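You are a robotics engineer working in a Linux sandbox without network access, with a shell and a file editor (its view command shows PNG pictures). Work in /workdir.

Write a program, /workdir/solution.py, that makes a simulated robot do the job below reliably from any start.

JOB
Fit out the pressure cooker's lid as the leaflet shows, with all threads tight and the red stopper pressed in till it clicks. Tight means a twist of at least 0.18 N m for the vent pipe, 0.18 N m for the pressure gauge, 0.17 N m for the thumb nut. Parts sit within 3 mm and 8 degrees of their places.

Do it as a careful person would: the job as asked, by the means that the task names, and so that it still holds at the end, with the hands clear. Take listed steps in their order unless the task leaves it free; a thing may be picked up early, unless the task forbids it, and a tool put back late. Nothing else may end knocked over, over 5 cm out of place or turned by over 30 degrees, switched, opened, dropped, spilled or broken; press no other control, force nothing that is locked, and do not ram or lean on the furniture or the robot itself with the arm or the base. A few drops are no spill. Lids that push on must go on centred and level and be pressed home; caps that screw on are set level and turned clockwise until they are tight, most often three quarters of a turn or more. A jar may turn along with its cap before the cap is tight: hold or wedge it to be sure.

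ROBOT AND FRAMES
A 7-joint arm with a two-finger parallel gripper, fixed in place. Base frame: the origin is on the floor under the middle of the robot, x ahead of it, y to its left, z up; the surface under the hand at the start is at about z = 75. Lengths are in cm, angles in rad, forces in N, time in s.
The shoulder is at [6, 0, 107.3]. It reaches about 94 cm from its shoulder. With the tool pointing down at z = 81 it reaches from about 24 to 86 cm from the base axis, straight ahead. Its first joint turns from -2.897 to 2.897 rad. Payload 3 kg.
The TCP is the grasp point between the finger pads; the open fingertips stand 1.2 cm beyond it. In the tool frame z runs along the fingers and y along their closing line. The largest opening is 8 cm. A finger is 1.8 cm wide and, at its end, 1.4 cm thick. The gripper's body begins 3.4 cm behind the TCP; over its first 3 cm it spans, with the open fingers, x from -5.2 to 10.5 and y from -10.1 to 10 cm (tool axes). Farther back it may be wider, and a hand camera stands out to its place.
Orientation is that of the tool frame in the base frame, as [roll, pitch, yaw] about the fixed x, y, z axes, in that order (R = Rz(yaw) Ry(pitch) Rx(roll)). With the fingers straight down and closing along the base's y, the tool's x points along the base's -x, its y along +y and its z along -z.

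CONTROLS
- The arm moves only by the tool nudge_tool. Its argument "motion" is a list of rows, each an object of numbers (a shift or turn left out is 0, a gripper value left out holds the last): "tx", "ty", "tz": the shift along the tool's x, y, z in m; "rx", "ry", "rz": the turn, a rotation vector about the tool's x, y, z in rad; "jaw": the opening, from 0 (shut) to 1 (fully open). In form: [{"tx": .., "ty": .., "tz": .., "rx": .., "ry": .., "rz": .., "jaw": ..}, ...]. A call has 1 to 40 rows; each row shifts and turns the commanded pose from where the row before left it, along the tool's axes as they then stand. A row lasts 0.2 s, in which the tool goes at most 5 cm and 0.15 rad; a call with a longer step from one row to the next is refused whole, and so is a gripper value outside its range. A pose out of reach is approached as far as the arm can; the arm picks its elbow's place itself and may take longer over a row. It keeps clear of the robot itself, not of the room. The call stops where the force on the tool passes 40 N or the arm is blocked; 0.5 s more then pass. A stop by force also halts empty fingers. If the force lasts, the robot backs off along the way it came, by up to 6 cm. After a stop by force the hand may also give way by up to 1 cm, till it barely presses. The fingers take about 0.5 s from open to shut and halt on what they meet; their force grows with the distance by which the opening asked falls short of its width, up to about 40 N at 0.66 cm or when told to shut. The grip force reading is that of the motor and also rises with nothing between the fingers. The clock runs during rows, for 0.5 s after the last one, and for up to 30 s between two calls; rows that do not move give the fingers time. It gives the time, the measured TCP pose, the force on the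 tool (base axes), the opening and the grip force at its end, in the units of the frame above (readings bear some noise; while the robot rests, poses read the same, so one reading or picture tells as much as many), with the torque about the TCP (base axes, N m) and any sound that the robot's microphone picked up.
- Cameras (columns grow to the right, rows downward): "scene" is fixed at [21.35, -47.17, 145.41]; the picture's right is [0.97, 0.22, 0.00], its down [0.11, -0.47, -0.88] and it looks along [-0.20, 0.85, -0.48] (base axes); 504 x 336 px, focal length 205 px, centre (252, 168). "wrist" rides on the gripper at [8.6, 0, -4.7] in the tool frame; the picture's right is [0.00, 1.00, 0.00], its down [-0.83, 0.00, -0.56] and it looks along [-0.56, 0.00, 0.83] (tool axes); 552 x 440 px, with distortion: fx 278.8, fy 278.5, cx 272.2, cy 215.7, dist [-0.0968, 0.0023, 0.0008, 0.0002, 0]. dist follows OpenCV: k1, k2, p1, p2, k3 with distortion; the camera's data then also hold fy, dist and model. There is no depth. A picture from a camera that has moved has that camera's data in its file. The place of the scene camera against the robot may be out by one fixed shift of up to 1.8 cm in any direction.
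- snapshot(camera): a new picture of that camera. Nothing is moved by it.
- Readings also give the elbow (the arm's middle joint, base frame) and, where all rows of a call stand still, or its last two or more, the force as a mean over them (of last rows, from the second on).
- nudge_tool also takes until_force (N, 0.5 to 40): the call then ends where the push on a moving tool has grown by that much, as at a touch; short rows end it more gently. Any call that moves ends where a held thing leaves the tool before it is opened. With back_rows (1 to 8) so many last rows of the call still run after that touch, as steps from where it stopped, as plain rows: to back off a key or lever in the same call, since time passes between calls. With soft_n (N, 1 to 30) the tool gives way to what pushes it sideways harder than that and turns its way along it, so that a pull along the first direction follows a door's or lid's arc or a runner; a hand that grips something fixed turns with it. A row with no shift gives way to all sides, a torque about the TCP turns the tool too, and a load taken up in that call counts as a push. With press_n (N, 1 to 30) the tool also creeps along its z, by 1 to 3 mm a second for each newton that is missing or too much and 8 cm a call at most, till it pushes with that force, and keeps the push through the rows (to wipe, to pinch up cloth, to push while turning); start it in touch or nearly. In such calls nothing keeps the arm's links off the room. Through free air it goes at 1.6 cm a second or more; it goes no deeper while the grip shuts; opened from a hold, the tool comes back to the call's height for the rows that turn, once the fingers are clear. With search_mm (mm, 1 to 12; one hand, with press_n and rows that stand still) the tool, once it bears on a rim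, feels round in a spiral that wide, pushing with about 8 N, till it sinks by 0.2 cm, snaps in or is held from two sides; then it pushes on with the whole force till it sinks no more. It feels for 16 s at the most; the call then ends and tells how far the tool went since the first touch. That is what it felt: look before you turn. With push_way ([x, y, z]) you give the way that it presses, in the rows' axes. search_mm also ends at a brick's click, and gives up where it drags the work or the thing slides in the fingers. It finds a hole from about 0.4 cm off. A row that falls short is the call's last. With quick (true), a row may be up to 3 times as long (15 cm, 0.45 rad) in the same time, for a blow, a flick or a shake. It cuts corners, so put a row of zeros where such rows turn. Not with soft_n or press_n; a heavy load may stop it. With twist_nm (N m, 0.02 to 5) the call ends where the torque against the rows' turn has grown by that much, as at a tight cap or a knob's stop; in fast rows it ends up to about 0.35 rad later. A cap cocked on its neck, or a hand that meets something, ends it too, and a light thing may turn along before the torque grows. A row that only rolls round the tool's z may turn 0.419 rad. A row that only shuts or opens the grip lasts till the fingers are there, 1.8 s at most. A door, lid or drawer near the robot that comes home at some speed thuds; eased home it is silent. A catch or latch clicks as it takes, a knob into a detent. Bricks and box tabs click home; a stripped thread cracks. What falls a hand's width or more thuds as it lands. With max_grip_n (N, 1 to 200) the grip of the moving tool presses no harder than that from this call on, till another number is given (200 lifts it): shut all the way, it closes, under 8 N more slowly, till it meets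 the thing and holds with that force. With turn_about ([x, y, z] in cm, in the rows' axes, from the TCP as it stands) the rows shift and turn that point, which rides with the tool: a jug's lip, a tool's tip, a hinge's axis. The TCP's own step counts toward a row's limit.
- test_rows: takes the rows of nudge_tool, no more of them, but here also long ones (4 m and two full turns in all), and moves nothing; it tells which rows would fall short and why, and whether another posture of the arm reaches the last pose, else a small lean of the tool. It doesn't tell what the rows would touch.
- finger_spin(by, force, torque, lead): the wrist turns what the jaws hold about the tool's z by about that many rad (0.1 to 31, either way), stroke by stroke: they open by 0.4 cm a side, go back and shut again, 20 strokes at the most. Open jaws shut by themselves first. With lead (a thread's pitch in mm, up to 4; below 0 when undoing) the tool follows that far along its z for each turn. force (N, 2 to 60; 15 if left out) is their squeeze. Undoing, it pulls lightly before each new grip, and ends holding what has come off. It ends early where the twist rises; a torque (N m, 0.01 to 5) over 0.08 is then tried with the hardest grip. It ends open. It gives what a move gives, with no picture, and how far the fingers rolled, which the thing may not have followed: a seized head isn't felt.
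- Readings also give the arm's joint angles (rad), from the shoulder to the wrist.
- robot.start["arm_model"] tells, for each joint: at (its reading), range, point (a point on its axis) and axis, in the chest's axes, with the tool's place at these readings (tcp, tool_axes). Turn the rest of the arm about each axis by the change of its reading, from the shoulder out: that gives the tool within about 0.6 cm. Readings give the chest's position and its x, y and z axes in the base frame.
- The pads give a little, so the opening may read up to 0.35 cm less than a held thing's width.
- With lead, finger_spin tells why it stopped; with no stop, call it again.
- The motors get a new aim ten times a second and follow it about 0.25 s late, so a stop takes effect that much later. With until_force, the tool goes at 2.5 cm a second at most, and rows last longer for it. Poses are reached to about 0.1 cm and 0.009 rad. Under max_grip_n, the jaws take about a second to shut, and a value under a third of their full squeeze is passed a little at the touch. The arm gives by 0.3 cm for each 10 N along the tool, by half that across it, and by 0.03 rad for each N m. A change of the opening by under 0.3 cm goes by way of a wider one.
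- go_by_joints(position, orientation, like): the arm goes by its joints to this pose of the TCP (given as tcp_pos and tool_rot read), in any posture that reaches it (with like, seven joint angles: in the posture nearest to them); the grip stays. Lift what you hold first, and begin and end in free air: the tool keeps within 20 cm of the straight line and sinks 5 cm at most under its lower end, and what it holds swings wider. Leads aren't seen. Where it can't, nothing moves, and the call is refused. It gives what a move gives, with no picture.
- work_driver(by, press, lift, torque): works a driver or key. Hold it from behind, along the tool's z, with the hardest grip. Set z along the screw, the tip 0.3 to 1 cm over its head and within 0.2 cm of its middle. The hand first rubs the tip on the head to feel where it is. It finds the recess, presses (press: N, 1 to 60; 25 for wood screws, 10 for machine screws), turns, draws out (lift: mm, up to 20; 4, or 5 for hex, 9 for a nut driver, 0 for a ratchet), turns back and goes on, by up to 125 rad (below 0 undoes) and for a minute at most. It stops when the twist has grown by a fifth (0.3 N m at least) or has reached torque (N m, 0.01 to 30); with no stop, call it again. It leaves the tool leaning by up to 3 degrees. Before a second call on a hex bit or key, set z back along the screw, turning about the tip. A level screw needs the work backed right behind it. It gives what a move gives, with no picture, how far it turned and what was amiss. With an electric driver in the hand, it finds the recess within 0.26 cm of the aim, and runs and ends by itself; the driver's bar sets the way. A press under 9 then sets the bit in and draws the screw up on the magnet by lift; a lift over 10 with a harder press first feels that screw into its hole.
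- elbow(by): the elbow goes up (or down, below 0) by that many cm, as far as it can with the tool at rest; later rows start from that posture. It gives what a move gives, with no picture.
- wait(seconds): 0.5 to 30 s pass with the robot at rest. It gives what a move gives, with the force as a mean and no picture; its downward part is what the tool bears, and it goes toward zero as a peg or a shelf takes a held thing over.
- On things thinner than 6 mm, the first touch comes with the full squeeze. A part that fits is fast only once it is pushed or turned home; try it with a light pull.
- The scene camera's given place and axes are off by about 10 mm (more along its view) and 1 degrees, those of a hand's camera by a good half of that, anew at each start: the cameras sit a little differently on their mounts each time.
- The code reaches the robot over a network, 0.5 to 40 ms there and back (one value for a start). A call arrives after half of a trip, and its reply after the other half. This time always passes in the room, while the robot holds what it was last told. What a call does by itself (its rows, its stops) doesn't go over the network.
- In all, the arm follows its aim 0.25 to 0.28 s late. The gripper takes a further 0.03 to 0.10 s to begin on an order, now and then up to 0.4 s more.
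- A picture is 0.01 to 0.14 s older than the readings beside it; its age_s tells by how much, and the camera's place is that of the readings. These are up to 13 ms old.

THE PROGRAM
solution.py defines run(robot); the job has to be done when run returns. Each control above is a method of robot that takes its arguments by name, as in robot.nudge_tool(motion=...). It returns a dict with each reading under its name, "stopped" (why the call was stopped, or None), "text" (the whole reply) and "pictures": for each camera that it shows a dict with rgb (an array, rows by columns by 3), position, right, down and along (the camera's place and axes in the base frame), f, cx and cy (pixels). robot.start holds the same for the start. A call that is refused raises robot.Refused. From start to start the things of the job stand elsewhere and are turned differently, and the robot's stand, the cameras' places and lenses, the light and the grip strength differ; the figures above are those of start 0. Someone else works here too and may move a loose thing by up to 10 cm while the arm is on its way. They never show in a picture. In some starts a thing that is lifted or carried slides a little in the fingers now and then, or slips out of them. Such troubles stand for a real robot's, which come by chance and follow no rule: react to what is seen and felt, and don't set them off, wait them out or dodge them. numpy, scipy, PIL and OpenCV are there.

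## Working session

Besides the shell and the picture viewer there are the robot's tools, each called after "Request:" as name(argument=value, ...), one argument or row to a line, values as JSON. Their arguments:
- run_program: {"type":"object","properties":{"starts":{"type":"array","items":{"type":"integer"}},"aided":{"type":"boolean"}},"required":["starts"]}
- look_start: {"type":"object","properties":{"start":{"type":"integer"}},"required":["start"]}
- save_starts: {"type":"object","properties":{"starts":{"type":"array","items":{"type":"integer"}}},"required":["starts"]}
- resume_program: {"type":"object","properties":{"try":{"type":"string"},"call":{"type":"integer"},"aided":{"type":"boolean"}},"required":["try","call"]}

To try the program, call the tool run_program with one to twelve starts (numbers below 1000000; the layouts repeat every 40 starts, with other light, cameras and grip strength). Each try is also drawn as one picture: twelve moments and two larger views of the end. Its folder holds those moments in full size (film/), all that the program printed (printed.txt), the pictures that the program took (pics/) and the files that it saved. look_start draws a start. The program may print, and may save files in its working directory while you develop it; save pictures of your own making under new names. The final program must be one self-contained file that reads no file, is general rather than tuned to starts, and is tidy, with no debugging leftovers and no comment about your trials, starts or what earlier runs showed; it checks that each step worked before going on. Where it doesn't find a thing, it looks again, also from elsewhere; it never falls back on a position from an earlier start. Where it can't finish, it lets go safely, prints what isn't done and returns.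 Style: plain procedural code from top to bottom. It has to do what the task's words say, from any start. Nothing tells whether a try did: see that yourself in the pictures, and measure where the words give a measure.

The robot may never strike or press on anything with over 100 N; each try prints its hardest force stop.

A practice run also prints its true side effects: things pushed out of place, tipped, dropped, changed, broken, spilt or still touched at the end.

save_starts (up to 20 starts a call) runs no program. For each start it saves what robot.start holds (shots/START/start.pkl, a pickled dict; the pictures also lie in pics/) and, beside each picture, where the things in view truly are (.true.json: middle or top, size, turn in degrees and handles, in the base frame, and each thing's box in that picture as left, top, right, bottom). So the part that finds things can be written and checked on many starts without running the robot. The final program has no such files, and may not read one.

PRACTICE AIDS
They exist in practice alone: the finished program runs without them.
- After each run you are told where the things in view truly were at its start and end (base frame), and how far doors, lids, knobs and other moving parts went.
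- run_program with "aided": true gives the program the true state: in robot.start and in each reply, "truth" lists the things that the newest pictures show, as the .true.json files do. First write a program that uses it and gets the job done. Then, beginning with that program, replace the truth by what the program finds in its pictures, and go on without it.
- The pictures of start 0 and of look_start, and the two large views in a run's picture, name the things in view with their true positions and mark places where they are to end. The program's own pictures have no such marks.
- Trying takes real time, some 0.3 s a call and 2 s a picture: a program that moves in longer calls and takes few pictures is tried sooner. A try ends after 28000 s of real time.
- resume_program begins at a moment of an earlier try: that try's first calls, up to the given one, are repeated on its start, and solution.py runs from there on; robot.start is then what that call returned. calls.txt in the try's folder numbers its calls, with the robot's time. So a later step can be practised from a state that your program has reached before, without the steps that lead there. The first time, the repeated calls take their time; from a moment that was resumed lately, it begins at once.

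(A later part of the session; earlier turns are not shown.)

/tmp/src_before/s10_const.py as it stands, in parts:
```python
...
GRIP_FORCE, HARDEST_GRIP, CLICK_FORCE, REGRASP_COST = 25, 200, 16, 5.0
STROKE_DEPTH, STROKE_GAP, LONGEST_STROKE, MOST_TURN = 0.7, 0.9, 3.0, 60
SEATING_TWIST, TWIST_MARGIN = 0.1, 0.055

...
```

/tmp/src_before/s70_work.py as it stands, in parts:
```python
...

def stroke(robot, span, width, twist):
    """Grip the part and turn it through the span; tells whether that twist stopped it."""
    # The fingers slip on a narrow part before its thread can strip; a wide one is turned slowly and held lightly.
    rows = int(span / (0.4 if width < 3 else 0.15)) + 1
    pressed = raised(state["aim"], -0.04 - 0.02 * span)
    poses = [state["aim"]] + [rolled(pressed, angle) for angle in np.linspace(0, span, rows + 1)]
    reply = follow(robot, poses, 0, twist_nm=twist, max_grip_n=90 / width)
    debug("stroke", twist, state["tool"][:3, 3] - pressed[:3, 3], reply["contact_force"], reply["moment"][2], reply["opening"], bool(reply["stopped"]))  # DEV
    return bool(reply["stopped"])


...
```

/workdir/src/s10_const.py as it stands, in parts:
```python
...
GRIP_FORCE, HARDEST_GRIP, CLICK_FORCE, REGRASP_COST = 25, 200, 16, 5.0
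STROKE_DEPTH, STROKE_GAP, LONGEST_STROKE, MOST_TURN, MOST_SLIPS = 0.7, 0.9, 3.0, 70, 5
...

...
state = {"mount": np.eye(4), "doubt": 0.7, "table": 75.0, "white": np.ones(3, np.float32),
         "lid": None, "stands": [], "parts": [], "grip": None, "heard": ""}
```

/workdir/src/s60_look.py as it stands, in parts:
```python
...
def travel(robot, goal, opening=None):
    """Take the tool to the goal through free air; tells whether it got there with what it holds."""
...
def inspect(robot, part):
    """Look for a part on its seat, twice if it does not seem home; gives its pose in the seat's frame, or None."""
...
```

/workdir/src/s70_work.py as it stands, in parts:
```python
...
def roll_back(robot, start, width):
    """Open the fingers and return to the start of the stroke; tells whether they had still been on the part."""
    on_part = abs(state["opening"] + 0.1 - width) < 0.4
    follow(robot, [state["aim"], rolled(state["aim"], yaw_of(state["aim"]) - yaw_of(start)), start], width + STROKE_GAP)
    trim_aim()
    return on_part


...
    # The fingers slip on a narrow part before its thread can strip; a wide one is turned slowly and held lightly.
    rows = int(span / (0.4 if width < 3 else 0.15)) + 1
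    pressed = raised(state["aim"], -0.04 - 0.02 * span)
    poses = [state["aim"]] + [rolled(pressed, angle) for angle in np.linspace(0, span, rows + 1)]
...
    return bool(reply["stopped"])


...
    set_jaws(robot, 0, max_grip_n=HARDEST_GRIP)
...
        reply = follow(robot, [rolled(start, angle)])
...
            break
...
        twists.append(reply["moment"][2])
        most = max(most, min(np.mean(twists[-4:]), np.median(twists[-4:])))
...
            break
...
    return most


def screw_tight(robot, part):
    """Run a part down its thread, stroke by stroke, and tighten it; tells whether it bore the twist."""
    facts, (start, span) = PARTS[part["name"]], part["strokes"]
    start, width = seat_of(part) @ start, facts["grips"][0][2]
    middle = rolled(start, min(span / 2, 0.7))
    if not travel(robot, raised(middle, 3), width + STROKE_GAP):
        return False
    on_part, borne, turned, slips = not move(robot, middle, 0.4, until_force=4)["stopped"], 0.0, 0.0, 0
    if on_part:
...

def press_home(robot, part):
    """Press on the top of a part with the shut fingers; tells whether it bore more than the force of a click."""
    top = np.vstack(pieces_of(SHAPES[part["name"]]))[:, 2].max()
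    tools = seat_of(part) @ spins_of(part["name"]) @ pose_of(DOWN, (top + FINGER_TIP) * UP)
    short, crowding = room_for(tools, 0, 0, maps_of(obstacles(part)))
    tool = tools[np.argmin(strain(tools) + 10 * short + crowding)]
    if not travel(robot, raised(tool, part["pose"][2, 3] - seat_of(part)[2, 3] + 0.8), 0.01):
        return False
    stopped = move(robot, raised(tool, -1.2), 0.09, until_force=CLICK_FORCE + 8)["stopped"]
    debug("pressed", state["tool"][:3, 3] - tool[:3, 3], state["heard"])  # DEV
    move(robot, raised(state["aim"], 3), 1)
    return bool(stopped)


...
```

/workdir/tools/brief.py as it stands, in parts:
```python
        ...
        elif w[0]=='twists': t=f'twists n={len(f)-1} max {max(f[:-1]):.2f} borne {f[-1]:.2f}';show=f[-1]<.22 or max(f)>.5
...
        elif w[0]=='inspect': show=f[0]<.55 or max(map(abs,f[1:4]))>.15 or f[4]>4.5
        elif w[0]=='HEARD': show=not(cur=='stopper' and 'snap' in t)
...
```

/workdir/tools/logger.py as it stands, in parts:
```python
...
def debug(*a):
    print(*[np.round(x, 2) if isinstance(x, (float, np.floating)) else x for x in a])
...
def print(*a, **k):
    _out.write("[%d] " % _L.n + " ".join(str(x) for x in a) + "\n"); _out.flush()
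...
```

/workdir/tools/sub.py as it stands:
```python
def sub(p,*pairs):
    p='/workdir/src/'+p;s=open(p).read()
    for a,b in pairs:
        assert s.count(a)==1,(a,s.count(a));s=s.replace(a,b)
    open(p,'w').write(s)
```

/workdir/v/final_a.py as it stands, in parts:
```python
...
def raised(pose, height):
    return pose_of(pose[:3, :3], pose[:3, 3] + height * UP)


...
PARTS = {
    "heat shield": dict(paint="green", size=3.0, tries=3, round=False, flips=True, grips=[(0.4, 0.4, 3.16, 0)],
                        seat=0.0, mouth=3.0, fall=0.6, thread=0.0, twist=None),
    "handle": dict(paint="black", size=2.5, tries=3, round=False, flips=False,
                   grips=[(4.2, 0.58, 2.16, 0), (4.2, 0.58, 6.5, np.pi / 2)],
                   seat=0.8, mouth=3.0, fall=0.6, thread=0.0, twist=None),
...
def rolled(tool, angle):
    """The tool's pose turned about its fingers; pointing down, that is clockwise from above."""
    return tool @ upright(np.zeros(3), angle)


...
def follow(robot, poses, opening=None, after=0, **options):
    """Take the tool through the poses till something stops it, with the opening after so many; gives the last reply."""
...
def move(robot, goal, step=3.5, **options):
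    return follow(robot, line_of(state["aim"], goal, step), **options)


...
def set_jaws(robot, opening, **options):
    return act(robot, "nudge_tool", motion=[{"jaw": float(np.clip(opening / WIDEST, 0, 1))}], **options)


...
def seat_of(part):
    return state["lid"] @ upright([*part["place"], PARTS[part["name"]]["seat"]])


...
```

```bash
cd /workdir; cp -r runs/03[12]_* data/; python - <<'E'
exec(open('tools/sub.py').read())
s=open('src/s70_work.py').read()
a=s.index('def stroke(');b=s.index('def press_home(')
new='''def spin_down(robot, span, width):
    """Grip the part lightly and turn it through the span; tells whether a rising twist stopped it."""
    # The fingers slip on a narrow part before its thread can strip; a wide one is turned slowly and held lightly.
    rows = int(span / (0.4 if width < 3 else 0.15)) + 1
    pressed = raised(state["aim"], -0.04 - 0.02 * span)
    poses = [state["aim"]] + [rolled(pressed, angle) for angle in np.linspace(0, span, rows + 1)]
    reply = follow(robot, poses, 0, twist_nm=SEATING_TWIST, max_grip_n=90 / width)
    debug("stroke", SEATING_TWIST, state["tool"][:3, 3] - pressed[:3, 3], reply["contact_force"], reply["moment"][2], reply["opening"], bool(reply["stopped"]))  # DEV
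    return bool(reply["stopped"])


def tighten(robot, span, width):
    """Grip the part hard and turn it in small steps, up to the full twist; gives the most it bore over several."""
    set_jaws(robot, 0, max_grip_n=HARDEST_GRIP)
    start, twists, most = state["aim"].copy(), [0.0] * 3, 0.0
    _forces = []  # DEV
    for angle in np.arange(0.04, min(span, 1.5) - 0.05, 0.04):
        reply = follow(robot, [rolled(start, angle)])
        push = np.array(reply["contact_force"][:2])
        _forces.append(np.hypot(*push))  # DEV
        if abs(reply["opening"] + 0.1 - width) > 0.4 or np.hypot(*push) > 14:
            break
        # The hand gives way sideways, so as not to drag the lid.
        start[:2, 3] += 0.003 * push
        twists.append(reply["moment"][2])
        most = max(most, min(np.mean(twists[-4:]), np.median(twists[-4:])))
        if most > FULL_TWIST:
            break
    debug("tightened", len(twists) - 3, np.mean(twists[3:] or [0]), most, np.mean(_forces), np.max(_forces))  # DEV
    return most


def screw_tight(robot, part):
    """Run a part down its thread, stroke by stroke, and tighten it; tells whether it bore the twist."""
    facts, (start, span) = PARTS[part["name"]], part["strokes"]
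    start, width = seat_of(part) @ start, facts["grips"][0][2]
    middle = rolled(start, min(span / 2, 0.7))
    if not travel(robot, raised(middle, 3), width + STROKE_GAP):
        return False
    on_part, borne, turned, slips = not move(robot, middle, 0.4, until_force=4)["stopped"], 0.0, 0.0, 0
    if on_part:
        roll_back(robot, start, width)
    # Where the fingers slip before the full twist, the next few strokes still take the thread on a little.
    while on_part and borne < FULL_TWIST and slips < MOST_SLIPS and turned < MOST_TURN:
        down, turned = slips > 0, turned + span
        if not down:
            down, on_part = spin_down(robot, span, width), roll_back(robot, start, width)
        if down and on_part:
            twist, on_part = tighten(robot, span, width), roll_back(robot, start, width)
            borne, slips = (max(borne, twist), slips + 1) if twist > SEATING_TWIST else (0.0, 0)
    move(robot, raised(state["aim"], 3), 0.5, until_force=6)
    part["turned"] += turned
    debug("screwed", borne, slips, turned, on_part)  # DEV
    return borne > (facts["twist"] if slips == MOST_SLIPS else FULL_TWIST)


'''
open('src/s70_work.py','w').write(s[:a]+new+s[b:])
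sub('s10_const.py',('LONGEST_STROKE, MOST_TURN = 0.7, 0.9, 3.0, 60','LONGEST_STROKE, MOST_TURN, MOST_SLIPS = 0.7, 0.9, 3.0, 70, 5'),('SEATING_TWIST, TWIST_MARGIN = 0.1, 0.055','SEATING_TWIST, FULL_TWIST = 0.13, 0.38'))
b=open('tools/brief.py').read()
b=b.replace("        elif w[0]=='inspect'","        elif w[0]=='tightened': show=f[-1]>11\n        elif w[0]=='screwed': show=f[0]<.21 or 'False' in t\n        elif w[0]=='inspect'")
open('tools/brief.py','w').write(b)
E
cat > tools/x_yaw.py <<'E'
_NAMES={'gauge':'pressure gauge'}
_tighten,_screw,_leaf,_spin=tighten,screw_tight,follow_leaflet,spin_down
_P={}
def yaw_true(robot,part):
    r=robot.snapshot(camera='wrist');p=seat_of(part)[:2,3]
    t=[t for t in r['truth'] if t['name']==_NAMES.get(part['name'],part['name']) and np.hypot(*(t['centre'][:2]-p))<1.5]
    l=[(t['yaw'],t['centre'][:2]) for t in r['truth'] if t['name']=='cooker lid']
    return [t[0]['yaw'] if t else None]+l
def tighten(robot,span,width):
    print('YAW before',yaw_true(robot,_P['p']));return _tighten(robot,span,width)
def screw_tight(robot,part):
    _P['p']=part;ok=_screw(robot,part);print('YAW end',yaw_true(robot,part));return ok
def follow_leaflet(robot):
    _leaf(robot)
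    for part in state['parts']:
        if part['name']=='thumb nut': print('AGAIN');inspect(robot,part);screw_tight(robot,part)
E
python tools/build.py - tools/x_yaw.py
```

```text
(no output)
```

Request:
run_program(
  starts=[213,216,215,217],
  aided=true,
)

```text
start 213: the program ran to its end; ended at 2110 s after 1697 calls; force stops 0; side effects: none; picture: runs/033_start213/film.png
truly, at the start (base frame, cm): cooker lid middle [52.0, 30.1, 78.4], turned -45.0 degrees; fibre washer middle [21.7, 46.0, 77.0], turned -42.0 degrees; fibre washer middle [28.3, 40.0, 77.0], turned -42.0 degrees; valve weight middle [23.0, 33.8, 76.5], turned -58.0 degrees; lock pin middle [11.9, 42.5, 76.6], turned -158.0 degrees; heat shield middle [72.0, 7.9, 77.2], turned -45.0 degrees; lid handle middle [81.1, 12.4, 78.3], turned 137.0 degrees; vent pipe middle [47.8, 53.9, 77.7], turned -101.0 degrees; pressure gauge middle [9.2, 54.2, 76.7], turned -122.0 degrees; safety stopper middle [15.9, 55.8, 76.1], turned 147.0 degrees; thumb nut middle [73.9, -5.8, 75.7], turned -121.0 degrees; thumb nut middle [58.5, 11.1, 76.1], turned 40.0 degrees; valve board middle [32.4, 51.1, 76.5], turned -42.0 degrees
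truly, at the end (base frame, cm): cooker lid middle [51.1, 30.2, 78.4], turned -46.0 degrees; fibre washer middle [50.9, 38.7, 79.5], turned -72.0 degrees; valve weight middle [50.9, 38.7, 83.3], turned -78.0 degrees; lock pin middle [49.5, 21.6, 80.5], turned 145.0 degrees; heat shield middle [50.3, 29.6, 79.2], turned -46.0 degrees; lid handle middle [50.3, 29.6, 82.1], turned 135.0 degrees; vent pipe middle [50.9, 38.7, 81.7], turned -15.0 degrees; pressure gauge middle [59.6, 29.9, 81.5], turned -122.0 degrees; safety stopper middle [42.4, 28.8, 80.0], turned 100.0 degrees; thumb nut middle [46.0, 34.0, 81.2], turned -114.0 degrees; thumb nut middle [54.7, 25.1, 81.2], turned -98.0 degrees; cooker lid leaflet middle [68.8, 59.2, 88.3], turned -43.0 degrees; valve board middle [32.4, 51.1, 76.5], turned -42.0 degrees; handle board middle [74.2, 10.0, 76.5], turned -45.0 degrees

start 216: the program ran to its end; ended at 1558 s after 1031 calls; force stops 0; side effects: none; picture: runs/033_start216/film.png
truly, at the start (base frame, cm): cooker lid middle [63.2, -4.6, 78.4], turned -89.0 degrees; fibre washer middle [51.2, 28.9, 77.0], turned -85.0 degrees; fibre washer middle [52.0, 19.9, 77.0], turned -85.0 degrees; valve weight middle [89.1, 23.3, 76.5], turned -20.0 degrees; lock pin middle [55.7, 34.0, 77.4], turned 123.0 degrees; heat shield middle [60.7, -37.2, 77.2], turned -87.0 degrees; lid handle middle [45.6, -37.7, 77.5], turned -91.0 degrees; vent pipe middle [83.3, 23.7, 76.9], turned 89.0 degrees; pressure gauge middle [57.3, 25.1, 77.5], turned -72.0 degrees; safety stopper middle [43.5, 21.3, 76.1], turned 66.0 degrees; thumb nut middle [55.6, -37.6, 76.5], turned 96.0 degrees; thumb nut middle [55.9, -32.0, 76.5], turned -87.0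 degrees; valve board middle [62.5, 25.3, 76.5], turned -85.0 degrees
truly, at the end (base frame, cm): cooker lid middle [62.8, -4.0, 78.4], turned -89.0 degrees; fibre washer middle [68.5, 2.4, 79.5], turned -118.0 degrees; valve weight middle [68.4, 2.3, 83.3], turned -113.0 degrees; lock pin middle [55.7, -9.1, 80.5], turned 78.0 degrees; heat shield middle [61.8, -4.0, 79.2], turned -89.0 degrees; lid handle middle [61.8, -3.9, 82.1], turned -89.0 degrees; vent pipe middle [68.5, 2.3, 81.7], turned 109.0 degrees; pressure gauge middle [68.6, -10.1, 81.5], turned -43.0 degrees; safety stopper middle [55.5, 0.9, 80.0], turned 36.0 degrees; thumb nut middle [61.8, -10.2, 81.2], turned 173.0 degrees; thumb nut middle [61.7, 2.2, 81.2], turned -54.0 degrees; valve board middle [62.5, 25.3, 76.5], turned -85.0 degrees; cooker lid leaflet middle [99.6, -7.4, 88.3], turned -105.0 degrees; handle board middle [63.7, -37.1, 76.5], turned -88.0 degrees

start 215: the program ran to its end; ended at 1871 s after 1576 calls; force stops 0; side effects: none; picture: runs/033_start215/film.png
truly, at the start (base frame, cm): cooker lid middle [44.9, 37.1, 78.4], turned -45.0 degrees; fibre washer middle [12.7, 53.7, 77.0], turned -45.0 degrees; fibre washer middle [19.1, 47.4, 77.0], turned -45.0 degrees; valve weight middle [39.0, 55.0, 76.6], turned -129.0 degrees; heat shield middle [65.0, 14.2, 77.2], turned -44.0 degrees; lid handle middle [76.1, 15.5, 78.3], turned 127.0 degrees; vent pipe middle [37.4, 75.3, 76.9], turned -32.0 degrees; pressure gauge middle [18.8, 70.3, 76.8], turned 159.0 degrees; safety stopper middle [3.1, 61.8, 76.1], turned 25.0 degrees; thumb nut middle [46.9, 6.3, 75.7], turned -167.0 degrees; thumb nut middle [53.7, 2.9, 75.7], turned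 -112.0 degrees; handle board middle [67.1, 16.4, 76.5], turned -44.0 degrees
truly, at the end (base frame, cm): cooker lid middle [44.5, 37.5, 78.4], turned -46.0 degrees; fibre washer middle [44.4, 46.0, 79.5], turned -87.0 degrees; valve weight middle [44.3, 46.0, 83.3], turned 91.0 degrees; lock pin middle [42.9, 28.9, 80.5], turned 146.0 degrees; heat shield middle [43.8, 36.8, 79.2], turned -46.0 degrees; lid handle middle [43.8, 36.8, 82.1], turned 135.0 degrees; vent pipe middle [44.3, 46.0, 81.7], turned 99.0 degrees; pressure gauge middle [53.0, 37.1, 81.5], turned -156.0 degrees; safety stopper middle [35.9, 36.0, 80.0], turned -22.0 degrees; thumb nut middle [48.1, 32.4, 81.2], turned -54.0 degrees; thumb nut middle [39.5, 41.2, 81.2], turned -45.0 degrees; valve board middle [23.7, 58.3, 76.5], turned -45.0 degrees; cooker lid leaflet middle [66.2, 67.1, 88.3], turned -36.0 degrees; handle board middle [67.1, 16.4, 76.5], turned -44.0 degrees

start 217: the program ran to its end; ended at 1758 s after 1477 calls; force stops 1, the hardest at 40 N; side effects: none; picture: runs/033_start217/film.png
truly, at the start (base frame, cm): cooker lid middle [49.1, 40.2, 78.4], turned -47.0 degrees; fibre washer middle [16.3, 57.3, 77.0], turned -45.0 degrees; fibre washer middle [22.6, 50.9, 77.0], turned -45.0 degrees; valve weight middle [38.2, 59.1, 77.3], turned -70.0 degrees; lock pin middle [39.2, 68.7, 77.4], turned 141.0 degrees; heat shield middle [67.5, 17.3, 77.2], turned -45.0 degrees; lid handle middle [80.1, 22.1, 78.3], turned 150.0 degrees; vent pipe middle [32.2, 54.7, 77.7], turned -48.0 degrees; pressure gauge middle [7.7, 62.7, 76.7], turned -122.0 degrees; safety stopper middle [21.7, 41.4, 76.1], turned 138.0 degrees; thumb nut middle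 [62.2, 12.7, 76.5], turned -179.0 degrees; thumb nut middle [80.9, 8.0, 75.7], turned 142.0 degrees; valve board middle [27.2, 61.9, 76.5], turned -45.0 degrees; cooker lid leaflet middle [64.0, 70.6, 88.3], turned -53.0 degrees
truly, at the end (base frame, cm): cooker lid middle [48.2, 39.7, 78.4], turned -46.0 degrees; valve weight middle [48.0, 48.2, 83.3], turned -87.0 degrees; lock pin middle [46.6, 31.1, 80.5], turned 132.0 degrees; heat shield middle [47.4, 39.0, 79.2], turned -46.0 degrees; lid handle middle [47.5, 39.0, 82.1], turned 134.0 degrees; vent pipe middle [48.0, 48.2, 81.7], turned 0.0 degrees; pressure gauge middle [56.7, 39.3, 81.5], turned -107.0 degrees; safety stopper middle [39.6, 38.2, 80.0], turned 113.0 degrees; thumb nut middle [51.9, 34.6, 81.2], turned -131.0 degrees; thumb nut middle [43.2, 43.4, 81.2], turned -157.0 degrees; cooker lid leaflet middle [64.0, 70.6, 88.3], turned -53.0 degrees; handle board middle [69.7, 19.4, 76.5], turned -45.0 degrees; valve board middle [27.2, 61.9, 76.5], turned -45.0 degrees
truly, parts that move: meal box left front ear turns from 90 (shut) to 0 (open) degrees: -0 at the start, -0 to -0 on the way, -0 at the end; meal box front wall turns from 90 (shut) to 0 (open) degrees: 0 at the start, 0 to 0 on the way, 0 at the end; meal box right front ear turns from 90 (shut) to 0 (open) degrees: -0 at the start, -0 to -0 on the way, -0 at the end
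```

```bash
cd /workdir; for d in runs/033_*; do echo "## $d"; grep "YAW\|tightened\|screwed\|AGAIN\|HEARD\|Error\|one:\|END" $d/notes.txt | cut -d' ' -f2- | tr '\n' ' ' | sed 's/YAW before /\n  /g; s/YAW end/\n  end/g' | tr -d '[](),' | cut -c1-110; echo; done
```

```text
## runs/033_start213

  -5.0 -45.0 51.9 30.0 tightened 36 0.14 0.2 1.53 4.6 
  -9.0 -45.0 51.9 30.0 tightened 36 0.14 0.2 1.86 4.19 
  -11.0 -45.0 51.9 30.0 tightened 36 0.14 0.21 1.56 4.26 
  -13.0 -45.0 51.9 30.0 tightened 36 0.14 0.19 1.34 4.43 
  -14.0 -45.0 51.9 30.0 tightened 36 0.14 0.2 1.24 4.68 screwed 0.21 5 32.45 True 
  end -15.0 -45.0 51.9 30.0 
  -109.0 -45.0 51.9 30.0 tightened 10 0.28 0.4 1.11 3.18 screwed 0.4 1 20.65 True 
  end -122.0 -45.0 51.9 30.0 HEARD 'heard: snap' 
  -79.0 -44.0 51.7 29.9 tightened 33 0.09 0.16 2.39 6.39 
  -105.0 -44.0 51.7 30.0 tightened 33 0.07 0.2 3.0 7.18 
  -111.0 -44.0 51.7 30.0 tightened 33 0.06 0.16 3.29 6.96 
  -114.0 -44.0 51.6 30.0 tightened 33 0.08 0.18 3.93 7.24 
  -117.0 -44.0 51.5 30.0 tightened 33 0.13 0.3 4.65 9.82 screwed 0.3 5 43.4 True 
  end -120.0 -45.0 51.1 30.4 
  -79.0 -46.0 51.1 30.3 tightened 33 0.12 0.22 1.0 2.6 
  -90.0 -46.0 51.1 30.3 tightened 33 0.09 0.21 0.68 1.8 
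  -91.0 -46.0 51.1 30.3 tightened 33 0.08 0.23 0.82 3.16 
  -92.0 -46.0 51.1 30.3 tightened 33 0.09 0.21 1.78 4.33 
  -93.0 -46.0 51.1 30.3 tightened 33 0.09 0.22 1.52 4.63 screwed 0.23 5 43.4 True 
  end -94.0 -46.0 51.1 30.3 AGAIN 
  -114.0 -46.0 51.1 30.3 tightened 33 0.11 0.23 0.79 2.79 
  -114.0 -46.0 51.1 30.3 tightened 33 0.1 0.22 0.86 3.52 
  -114.0 -46.0 51.1 30.3 tightened 33 0.1 0.23 1.12 3.56 
  -114.0 -46.0 51.1 30.3 tightened 33 0.09 0.21 0.93 2.71 
  -114.0 -46.0 51.1 30.3 tightened 33 0.11 0.25 1.13 4.3 screwed 0.25 5 7.0 True 
  end -114.0 -46.0 51.1 30.3 AGAIN 
  -94.0 -46.0 51.1 30.3 tightened 33 0.07 0.21 0.83 3.35 
  -95.0 -46.0 51.1 30.3 tightened 33 0.09 0.27 0.85 2.8 
  -96.0 -46.0 51.1 30.3 tightened 33 0.09 0.25 0.72 3.24 
  -97.0 -46.0 51.1 30.2 tightened 33 0.09 0.22 1.08 3.76 
  -97.0 -46.0 51.1 30.2 tightened 33 0.09 0.23 0.95 2.63 screwed 0.27 5 7.0 True 
  end -98.0 -46.0 51.1 30.2 Done: all parts are seated the threads are tight and the stopper is home. END t 24

## runs/033_start215

  114.0 -45.0 44.9 37.2 tightened 36 0.14 0.2 1.1 3.72 
  105.0 -45.0 44.9 37.1 tightened 36 0.14 0.2 0.94 3.13 
  103.0 -45.0 44.9 37.1 tightened 36 0.15 0.21 0.9 3.23 
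  101.0 -45.0 44.9 37.1 tightened 36 0.15 0.19 0.95 3.55 
  100.0 -45.0 44.9 37.1 tightened 36 0.15 0.2 1.06 3.49 screwed 0.21 5 32.45 True 
  end 99.0 -45.0 44.9 37.1 
  -143.0 -45.0 44.9 37.1 tightened 10 0.31 0.46 0.78 1.36 screwed 0.46 1 20.65 True 
  end -157.0 -45.0 44.9 37.1 HEARD 'heard: snap' 
  -7.0 -45.0 44.9 37.1 tightened 34 0.08 0.16 2.14 6.11 
  -31.0 -45.0 44.8 37.1 tightened 34 0.09 0.2 2.18 7.56 
  -36.0 -45.0 44.8 37.1 tightened 34 0.08 0.18 2.19 5.41 
  -44.0 -45.0 44.8 37.1 tightened 34 0.06 0.2 2.95 7.31 
  -48.0 -45.0 44.7 37.2 tightened 34 0.06 0.24 4.12 8.95 screwed 0.24 5 42.05 True 
  end -48.0 -45.0 44.4 37.5 
  -47.0 -46.0 44.5 37.4 tightened 34 0.09 0.28 1.56 3.96 
  -48.0 -46.0 44.5 37.4 tightened 34 0.08 0.26 1.48 4.55 
  -49.0 -46.0 44.5 37.4 tightened 34 0.09 0.26 1.47 4.14 
  -50.0 -46.0 44.5 37.4 tightened 34 0.08 0.26 1.68 4.9 
  -50.0 -46.0 44.5 37.5 tightened 34 0.09 0.24 1.3 4.7 screwed 0.28 5 40.6 True 
  end -51.0 -46.0 44.5 37.5 AGAIN 
  -46.0 -46.0 44.5 37.5 tightened 34 0.09 0.23 1.07 3.31 
  -46.0 -46.0 44.5 37.5 tightened 34 0.1 0.26 1.49 4.55 
  -46.0 -46.0 44.5 37.5 tightened 34 0.1 0.27 1.0 4.71 
  -46.0 -46.0 44.5 37.5 tightened 34 0.08 0.23 0.84 2.6 
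  -46.0 -46.0 44.5 37.5 tightened 34 0.08 0.26 0.8 2.35 screwed 0.27 5 7.25 True 
  end -46.0 -46.0 44.5 37.5 AGAIN 
  -51.0 -46.0 44.5 37.5 tightened 34 0.09 0.26 1.43 4.99 
  -52.0 -46.0 44.5 37.5 tightened 34 0.09 0.24 1.45 4.91 
  -53.0 -46.0 44.5 37.5 tightened 34 0.07 0.21 1.23 3.52 
  -53.0 -46.0 44.5 37.5 tightened 34 0.08 0.23 0.88 2.25 
  -54.0 -46.0 44.5 37.5 tightened 34 0.1 0.26 1.13 3.7 screwed 0.26 5 7.25 True 
  end -54.0 -46.0 44.5 37.5 Done: all parts are seated the threads are tight and the stopper is home. END t 23

## runs/033_start216

  141.0 -88.0 63.1 -4.5 tightened 36 0.23 0.34 1.87 4.72 
  118.0 -88.0 63.1 -4.5 tightened 36 0.26 0.36 1.26 2.33 
  114.0 -88.0 63.1 -4.5 tightened 36 0.26 0.36 1.3 2.57 
  112.0 -88.0 63.1 -4.5 tightened 36 0.26 0.38 1.1 3.42 screwed 0.38 4 29.5 True 
  end 110.0 -88.0 63.1 -4.5 
  110.0 -88.0 63.1 -4.5 tightened 7 0.34 0.41 1.17 3.45 screwed 0.41 1 2.95 True 
  end 110.0 -88.0 63.1 -4.5 
  -32.0 -88.0 63.1 -4.5 tightened 7 0.32 0.42 1.84 4.41 screwed 0.42 1 20.65 True 
  end -43.0 -89.0 63.1 -4.5 HEARD 'heard: snap' 
  14.0 -88.0 63.0 -4.5 tightened 33 0.2 0.36 1.9 6.32 
  -37.0 -88.0 63.0 -4.4 tightened 33 0.12 0.35 3.73 8.73 
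  -51.0 -89.0 62.9 -4.1 tightened 15 0.13 0.42 4.25 10.22 screwed 0.42 3 40.6 True 
  end -54.0 -89.0 62.8 -4.0 
  -171.0 -89.0 62.8 -4.0 tightened 13 0.27 0.46 1.08 2.33 screwed 0.46 1 36.25 True 
  end 173.0 -89.0 62.8 -4.0 AGAIN 
  -54.0 -89.0 62.8 -4.0 tightened 15 0.16 0.41 1.04 3.14 screwed 0.41 1 1.4 True 
  end -54.0 -89.0 62.8 -4.0 AGAIN 
  173.0 -89.0 62.8 -4.0 tightened 15 0.16 0.43 1.23 4.34 screwed 0.43 1 1.45 True 
  end 173.0 -89.0 62.8 -4.0 Done: all parts are seated the threads are tight and the stopper is home. END t 15

## runs/033_start217

  22.0 -47.0 49.1 40.3 tightened 36 0.17 0.22 1.34 4.76 
  5.0 -47.0 49.1 40.3 tightened 36 0.2 0.28 1.4 3.75 
  2.0 -47.0 49.1 40.2 tightened 36 0.18 0.26 1.51 5.1 
  0.0 -47.0 49.1 40.2 tightened 36 0.17 0.26 1.46 4.05 
  -1.0 -47.0 49.1 40.3 tightened 36 0.17 0.26 1.57 4.56 screwed 0.28 5 32.45 True 
  end -2.0 -47.0 49.1 40.3 
  -97.0 -47.0 49.1 40.3 tightened 8 0.27 0.42 1.85 2.97 screwed 0.42 1 20.65 True 
  end -109.0 -47.0 49.1 40.2 HEARD 'heard: snap' 
  -111.0 -47.0 49.1 40.3 tightened 33 0.1 0.18 1.86 5.58 
  -147.0 -47.0 49.1 40.3 tightened 33 0.08 0.26 1.96 5.8 
  -154.0 -47.0 49.0 40.3 tightened 33 0.07 0.21 3.03 7.1 
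  -158.0 -47.0 48.9 40.3 tightened 32 0.19 0.7 4.07 9.97 screwed 0.7 4 42.0 True 
  end -164.0 -47.0 48.4 40.7 
  -104.0 -45.0 48.2 39.7 tightened 33 0.15 0.27 1.73 5.35 
  -118.0 -45.0 48.2 39.7 tightened 33 0.17 0.32 1.15 2.76 
  -120.0 -45.0 48.2 39.7 tightened 33 0.17 0.33 1.34 4.77 
  -122.0 -45.0 48.3 39.7 tightened 33 0.17 0.31 1.36 3.45 
  -124.0 -45.0 48.3 39.7 tightened 33 0.17 0.32 1.54 4.56 screwed 0.33 5 43.4 True 
  end -125.0 -45.0 48.2 39.7 AGAIN 
  -157.0 -45.0 48.2 39.7 tightened 33 0.14 0.35 1.0 2.72 
  -157.0 -45.0 48.2 39.7 tightened 33 0.13 0.32 1.76 4.85 
  -157.0 -45.0 48.2 39.7 tightened 33 0.13 0.28 1.45 4.13 
  -157.0 -45.0 48.2 39.7 tightened 33 0.14 0.3 1.32 4.6 
  -157.0 -45.0 48.2 39.7 tightened 33 0.13 0.29 1.91 4.4 screwed 0.35 5 7.0 True 
  end -157.0 -45.0 48.2 39.7 AGAIN 
  -125.0 -45.0 48.2 39.7 tightened 33 0.15 0.32 1.45 5.14 
  -126.0 -45.0 48.2 39.7 tightened 33 0.16 0.33 1.33 3.84 
  -128.0 -45.0 48.2 39.7 tightened 33 0.15 0.32 1.65 5.41 
  -129.0 -46.0 48.2 39.7 tightened 33 0.14 0.32 1.71 4.49 
  -130.0 -46.0 48.2 39.7 tightened 33 0.14 0.29 1.43 3.82 screwed 0.33 5 7.0 True 
  end -131.0 -46.0 48.2 39.7 Done: all parts are seated the threads are tight and the stopper is home. END t 2
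```

```bash
cd /workdir && ls && wc -l src/* && ls runs | tail -8 && cat src/s70_work.py
```

```text
data
pics
runs
shots
solution.py
src
start0
tools
v
   54 src/s10_const.py
  164 src/s20_shapes.py
  108 src/s25_models.py
  151 src/s30_see.py
   97 src/s32_match.py
  176 src/s34_search.py
  177 src/s36_world.py
  197 src/s40_arm.py
  268 src/s50_plan.py
  210 src/s60_look.py
  331 src/s70_work.py
 1933 total
029_start216
030_start216
031_start216
032_start213
033_start213
033_start215
033_start216
033_start217


# ---------------------------------------------------------------- handling the parts

def let_go(robot, margin=STROKE_GAP):
    """Open the fingers a little and draw them up."""
    grip, state["grip"] = state["grip"], None
    if grip:
        grip["part"]["pose"] = state["tool"] @ grip["held"]
        set_jaws(robot, grip["width"] + margin)
        move(robot, raised(state["aim"], 3), 0.5, until_force=6)


def pick_up(robot, part):
    """Grasp a part that has just been measured and lift it clear; tells whether it is in the hand."""
    grasp = plan_grasp(part)
    debug("grasp", grasp and (grasp["neat"], bool(grasp["direct"]), outof(grasp["held"], [0, 0, PARTS[part["name"]]["grips"][0][0]]), round(180 - np.degrees(tilt_of(grasp["held"]))), round(180 - np.degrees(tilt_of(grasp["tool"]))), round(grasp["opening"], 2), np.round(posture(grasp["tool"])[2:], 2)))  # DEV
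    if grasp is None:
        return False
    tool = grasp["tool"]
    measured_twice = any(close_to(tool, earlier, 1.2, np.pi) for earlier in part["tried"])
    part["tried"].append(tool)
    if not travel(robot, raised(tool, 3.5), grasp["opening"]):
        return False
    # A part that does not show from here has been moved, or is only hidden if it was found in the same place again.
    support = fit(SHAPES[part["name"]], part["pose"], [look(robot)], [0.1, 0.1, 0.1, 0.03, 0.03, 0.03], (3, 2))[1]
    debug("still there", support)  # DEV
    if support < 0.3 and not measured_twice:
        return False
    move(robot, tool, 0.35, until_force=4)
    if close_to(state["tool"], tool, 0.35, 0.04):
        set_jaws(robot, 0, max_grip_n=GRIP_FORCE)
        slip = (np.linalg.inv(state["tool"]) @ tool @ grasp["held"] - grasp["held"])[:3, 3]
        debug("gripped", state["opening"], grasp["width"], slip)  # DEV
        neat = grasp["neat"] and abs(state["opening"] + 0.12 - grasp["width"]) < 0.33
        if state["opening"] > 0.5:
            held = pose_of(grasp["held"][:3, :3], grasp["held"][:3, 3] + slip * [1, 0, 1])
            width = grasp["width"] if neat else round(state["opening"], 1)
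            state["grip"] = {"part": part, "held": held, "width": width, "direct": neat and grasp["direct"]}
            if neat or not grasp["neat"]:
                reply = move(robot, raised(state["aim"], 2.5), 0.5, until_force=8)
                if not reply["stopped"] and reply["contact_force"][2] > -3.5 and state["grip"]:
                    part["tried"].pop()
                    return True
                if state["grip"]:
                    move(robot, tool, 0.3, until_force=4)
            debug("lift failed", state["tool"][:3, 3] - tool[:3, 3], state["opening"])  # DEV
            let_go(robot, grasp["opening"] - state["opening"])
            return False
        set_jaws(robot, grasp["opening"])
    debug("pick failed", state["tool"][:3, 3] - tool[:3, 3], state["opening"])  # DEV
    move(robot, raised(state["aim"], 3), 0.5, until_force=6)
    return False


def set_down(robot):
    """Put the held part on a clear spot, as upright as can be, to take it up anew."""
    grip = state["grip"]
    tool = plan_set_down(grip["part"], grip["held"], grip["width"])
    debug("set down", tool is not None and (tool[:3, 3], round(np.degrees(tilt_of(tool @ grip["held"]))), round(180 - np.degrees(tilt_of(tool))), np.round(posture(tool)[2:], 2)))  # DEV
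    if tool is None or not travel(robot, raised(tool, 2.5)):
        below = outof(state["aim"] @ grip["held"], skin_of(grip["part"]["name"]))
        tool = raised(state["aim"], -np.min(below[:, 2] - ground_at(obstacles(grip["part"]), below)))
    if state["grip"]:
        move(robot, raised(tool, -0.1), 0.2, until_force=3)
        debug("put at", state["tool"][:3, 3] - tool[:3, 3])  # DEV
        let_go(robot, 1.4)


def line_up(robot, part):
    """Hold the part over its seat by what the camera shows; gives the tool's pose there and how far to stay up."""
    grip, facts, tool = state["grip"], PARTS[part["name"]], None
    for _ in range(5):
        better, short, cost = plan_seat(part, grip["held"], grip["width"], maps_of(obstacles(part)), tool)
        if np.isinf(cost) or not grip["direct"]:
            return None
        if tool is not None and close_to(better, tool, 0.4, 0.05):
            debug("lined up", better[:3, 3] - tool[:3, 3], short)  # DEV
            return better, short
        tool = better
        if not travel(robot, raised(tool, facts["mouth"] - facts["seat"] + 2.2)):
            return None
        view = look(robot)
        grip["held"] = held_as_seen(grip, view)
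        if not follow_lid([view]):
            if not find_lid_again(robot) or not state["grip"]:
                return None
            tool = None
    return None


def feel_for_hole(robot):
    down = state["aim"][:3, :3].T @ -UP
    act(robot, "nudge_tool", motion=[{}] * 4, press_n=3, search_mm=3, push_way=down.tolist())
    state["aim"] = state["tool"]
    check_grip(robot)


def slide_home(robot, part, tool, short):
    """Lower the held part along its guide, down to its seat or its thread; tells whether it went in."""
    facts, snaps = PARTS[part["name"]], part["name"] == "stopper"
    if short and facts["fall"] and not snaps:
        # It settles by its own weight, so the fingers can open well clear of the lid.
        short += 0.1
    entry, lowest, firm = facts["mouth"] - facts["seat"], max(short, facts["thread"]), CLICK_FORCE if snaps else 7
    move(robot, raised(tool, entry + 0.5), 0.5, until_force=3)
    for attempt, (step, force) in enumerate([(0.15, 4), (0.07, 7), (0.07, firm), (0.07, firm)]):
        if state["grip"]:
            goal = raised(state["aim"], tool[2, 3] + (short or -0.03 * force) - state["aim"][2, 3])
            move(robot, goal, step, until_force=force, soft_n=1)
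            state["aim"] = state["tool"]
        height = state["tool"][2, 3] - tool[2, 3]
        debug("slid to", height, state["tool"][:2, 3] - tool[:2, 3])  # DEV
        if height < lowest + 0.22 or not state["grip"]:
            break
        if height > entry - 0.4 and attempt in (1, 2):
            feel_for_hole(robot)
            debug("felt", state["tool"][:3, 3] - tool[:3, 3])  # DEV
    if state["grip"] and part["name"] == "thumb nut" and height < facts["thread"] - 0.35:
        # It has slid past its thread, so it is upside down.
        state["grip"].update(held=turned_over(part["name"], state["grip"]["held"]), direct=False)
        return False
    return bool(state["grip"]) and height < max(entry - 0.4, lowest + 0.22)


def start_thread(robot, part):
    """Give the held part its first turn, pressing it lightly on its thread."""
    axis, part["turned"] = upright((state["aim"] @ state["grip"]["held"])[:3, 3]), 0.0
    angles = np.arange(0, min(part["strokes"][1] - 0.2, 1.2), 0.12)
    poses = [axis @ upright(-0.1 * UP, -angle) @ np.linalg.inv(axis) @ state["aim"] for angle in angles]
    follow(robot, poses, twist_nm=0.15)


def insert(robot, part):
    """Bring the held part onto its seat or its thread and let go; tells whether it got that far."""
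    for _ in range(3):
        found = state["grip"] and line_up(robot, part)
        if not found:
            return False
        if slide_home(robot, part, *found):
            if PARTS[part["name"]]["twist"]:
                start_thread(robot, part)
            let_go(robot)
            return True
    return False


def roll_back(robot, start, width):
    """Open the fingers and return to the start of the stroke; tells whether they had still been on the part."""
    on_part = abs(state["opening"] + 0.1 - width) < 0.4
    follow(robot, [state["aim"], rolled(state["aim"], yaw_of(state["aim"]) - yaw_of(start)), start], width + STROKE_GAP)
    trim_aim()
    return on_part


def spin_down(robot, span, width):
    """Grip the part lightly and turn it through the span; tells whether a rising twist stopped it."""
    # The fingers slip on a narrow part before its thread can strip; a wide one is turned slowly and held lightly.
    rows = int(span / (0.4 if width < 3 else 0.15)) + 1
    pressed = raised(state["aim"], -0.04 - 0.02 * span)
    poses = [state["aim"]] + [rolled(pressed, angle) for angle in np.linspace(0, span, rows + 1)]
    reply = follow(robot, poses, 0, twist_nm=SEATING_TWIST, max_grip_n=90 / width)
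    debug("stroke", SEATING_TWIST, state["tool"][:3, 3] - pressed[:3, 3], reply["contact_force"], reply["moment"][2], reply["opening"], bool(reply["stopped"]))  # DEV
    return bool(reply["stopped"])


def tighten(robot, span, width):
    """Grip the part hard and turn it in small steps, up to the full twist; gives the most it bore over several."""
    set_jaws(robot, 0, max_grip_n=HARDEST_GRIP)
    start, twists, most = state["aim"].copy(), [0.0] * 3, 0.0
    _forces = []  # DEV
    for angle in np.arange(0.04, min(span, 1.5) - 0.05, 0.04):
        reply = follow(robot, [rolled(start, angle)])
        push = np.array(reply["contact_force"][:2])
        _forces.append(np.hypot(*push))  # DEV
        if abs(reply["opening"] + 0.1 - width) > 0.4 or np.hypot(*push) > 14:
            break
        # The hand gives way sideways, so as not to drag the lid.
        start[:2, 3] += 0.003 * push
        twists.append(reply["moment"][2])
        most = max(most, min(np.mean(twists[-4:]), np.median(twists[-4:])))
        if most > FULL_TWIST:
            break
    debug("tightened", len(twists) - 3, np.mean(twists[3:] or [0]), most, np.mean(_forces), np.max(_forces))  # DEV
    return most


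def screw_tight(robot, part):
    """Run a part down its thread, stroke by stroke, and tighten it; tells whether it bore the twist."""
    facts, (start, span) = PARTS[part["name"]], part["strokes"]
    start, width = seat_of(part) @ start, facts["grips"][0][2]
    middle = rolled(start, min(span / 2, 0.7))
    if not travel(robot, raised(middle, 3), width + STROKE_GAP):
        return False
    on_part, borne, turned, slips = not move(robot, middle, 0.4, until_force=4)["stopped"], 0.0, 0.0, 0
    if on_part:
        roll_back(robot, start, width)
    # Where the fingers slip before the full twist, the next few strokes still take the thread on a little.
    while on_part and borne < FULL_TWIST and slips < MOST_SLIPS and turned < MOST_TURN:
        down, turned = slips > 0, turned + span
        if not down:
            down, on_part = spin_down(robot, span, width), roll_back(robot, start, width)
        if down and on_part:
            twist, on_part = tighten(robot, span, width), roll_back(robot, start, width)
            borne, slips = (max(borne, twist), slips + 1) if twist > SEATING_TWIST else (0.0, 0)
    move(robot, raised(state["aim"], 3), 0.5, until_force=6)
    part["turned"] += turned
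    debug("screwed", borne, slips, turned, on_part)  # DEV
    return borne > (facts["twist"] if slips == MOST_SLIPS else FULL_TWIST)


def press_home(robot, part):
    """Press on the top of a part with the shut fingers; tells whether it bore more than the force of a click."""
    top = np.vstack(pieces_of(SHAPES[part["name"]]))[:, 2].max()
    tools = seat_of(part) @ spins_of(part["name"]) @ pose_of(DOWN, (top + FINGER_TIP) * UP)
    short, crowding = room_for(tools, 0, 0, maps_of(obstacles(part)))
    tool = tools[np.argmin(strain(tools) + 10 * short + crowding)]
    if not travel(robot, raised(tool, part["pose"][2, 3] - seat_of(part)[2, 3] + 0.8), 0.01):
        return False
    stopped = move(robot, raised(tool, -1.2), 0.09, until_force=CLICK_FORCE + 8)["stopped"]
    debug("pressed", state["tool"][:3, 3] - tool[:3, 3], state["heard"])  # DEV
    move(robot, raised(state["aim"], 3), 1)
    return bool(stopped)


def clicked():
    return "snap" in state["heard"] or "click" in state["heard"]


def caught(part):
    """Whether a part is already held by its thread or its catch, so that lifting it would lift the lid."""
    facts, offset = PARTS[part["name"]], np.linalg.inv(seat_of(part)) @ part["pose"]
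    if np.hypot(*offset[:2, 3]) > 0.4 or tilt_of(offset) > 0.2:
        return False
    if facts["twist"]:
        return offset[2, 3] < facts["thread"] + (0.2 if part["turned"] < MOST_TURN else -0.2)
    return part["name"] == "stopper" and offset[2, 3] < 0.3


def make_fast(robot, part):
    """Screw or press home a part that stands on its guide; tells whether it is then seen on its seat and is fast."""
    threaded, snaps = bool(PARTS[part["name"]]["twist"]), part["name"] == "stopper"
    fast = screw_tight(robot, part) if threaded else clicked() or not snaps
    offset = inspect(robot, part)
    for _ in range(2 if threaded or snaps else 0):
        if fast and seated(offset) or offset is None or tilt_of(offset) > 0.2 or part["turned"] > MOST_TURN:
            break
        fast = screw_tight(robot, part) if threaded else press_home(robot, part) or clicked()
        offset = inspect(robot, part)
    if fast and seated(offset):
        part["seat"] = upright(offset[:3, 3] + [*part["place"], PARTS[part["name"]]["seat"]])
        map_floor()
    return part["seat"] is not None


def fit_part(robot, part):
    """One step of the leaflet; tells whether the part ends fast on its seat."""
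    if PARTS[part["name"]]["twist"]:
        part["strokes"] = plan_strokes(part)
    for _ in range(12):
        checkpoint(part)  # DEV
        state["heard"] = ""
        if not locate(robot, part):
            break
        if caught(part):
            if make_fast(robot, part) or part["turned"] > MOST_TURN:
                break
        elif pick_up(robot, part):
            if insert(robot, part):
                if make_fast(robot, part):
                    break
            elif state["grip"]:
                set_down(robot)
    return part["seat"] is not None


def all_in_place(robot):
    """Look the finished lid over; parts that are no longer on their seats count as not fitted."""
    views = views_of_lid(robot)
    if not follow_lid(views) and find_lid_again(robot):
        views = views_of_lid(robot)
    for part in state["parts"]:
        covered = part["name"] in ("washer", "heat shield", "vent pipe")
        if not covered and not seated(offset_on_seat(part, views)) and not seated(inspect(robot, part)):
            part["seat"] = None
            map_floor()
    return all(part["seat"] is not None for part in state["parts"])


def find_things(robot):
    """Find the lid and then all else on the table; tells whether the lid was found."""
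    lid_views = measure_lid(robot, view_of(robot.start["pictures"]["wrist"], state["opening"]))
    if lid_views is not None:
        take_stock(robot, lid_views)
    return lid_views is not None


def follow_leaflet(robot):
    """Take the leaflet's steps in their order, up to the first that fails, and look the result over."""
    for _ in range(3):
        if not all(part["seat"] is not None or fit_part(robot, part) for part in state["parts"]) or all_in_place(robot):
            break


def clear_hand(robot):
    """Put down whatever is still held, and take the hand away from the lid."""
    if state["grip"]:
        set_down(robot)
    travel(robot, hand_down(state["lid"][:3, 3] + 22 * UP, bearing_of(state["lid"][:3, 3])), WIDEST)


def run(robot):
    note(robot.start)
    state["aim"] = state["tool"]
    state["shoulder"] = np.add(robot.start["chest position"], robot.start["arm_model"]["point"][0])
    state["parts"] = [{"name": name, "place": place, "pose": None, "seat": None, "tried": [], "turned": 0.0}
                      for name, place in LEAFLET_STEPS]
    if not find_things(robot):
        print("Not done: the lid was not found, so no part is fitted.")
        return
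    for stage in (follow_leaflet, clear_hand):
        try:
            stage(robot)
        except robot.Refused as refusal:
            print("The robot refused a call:", refusal)
            state["aim"] = state["tool"]
    missing = [part["name"] for part in state["parts"] if part["seat"] is None]
    if missing:
        print("Not done: these parts are not seated and fast: " + ", ".join(missing) + ".")
    else:
        print("Done: all parts are seated, the threads are tight and the stopper is home.")
```

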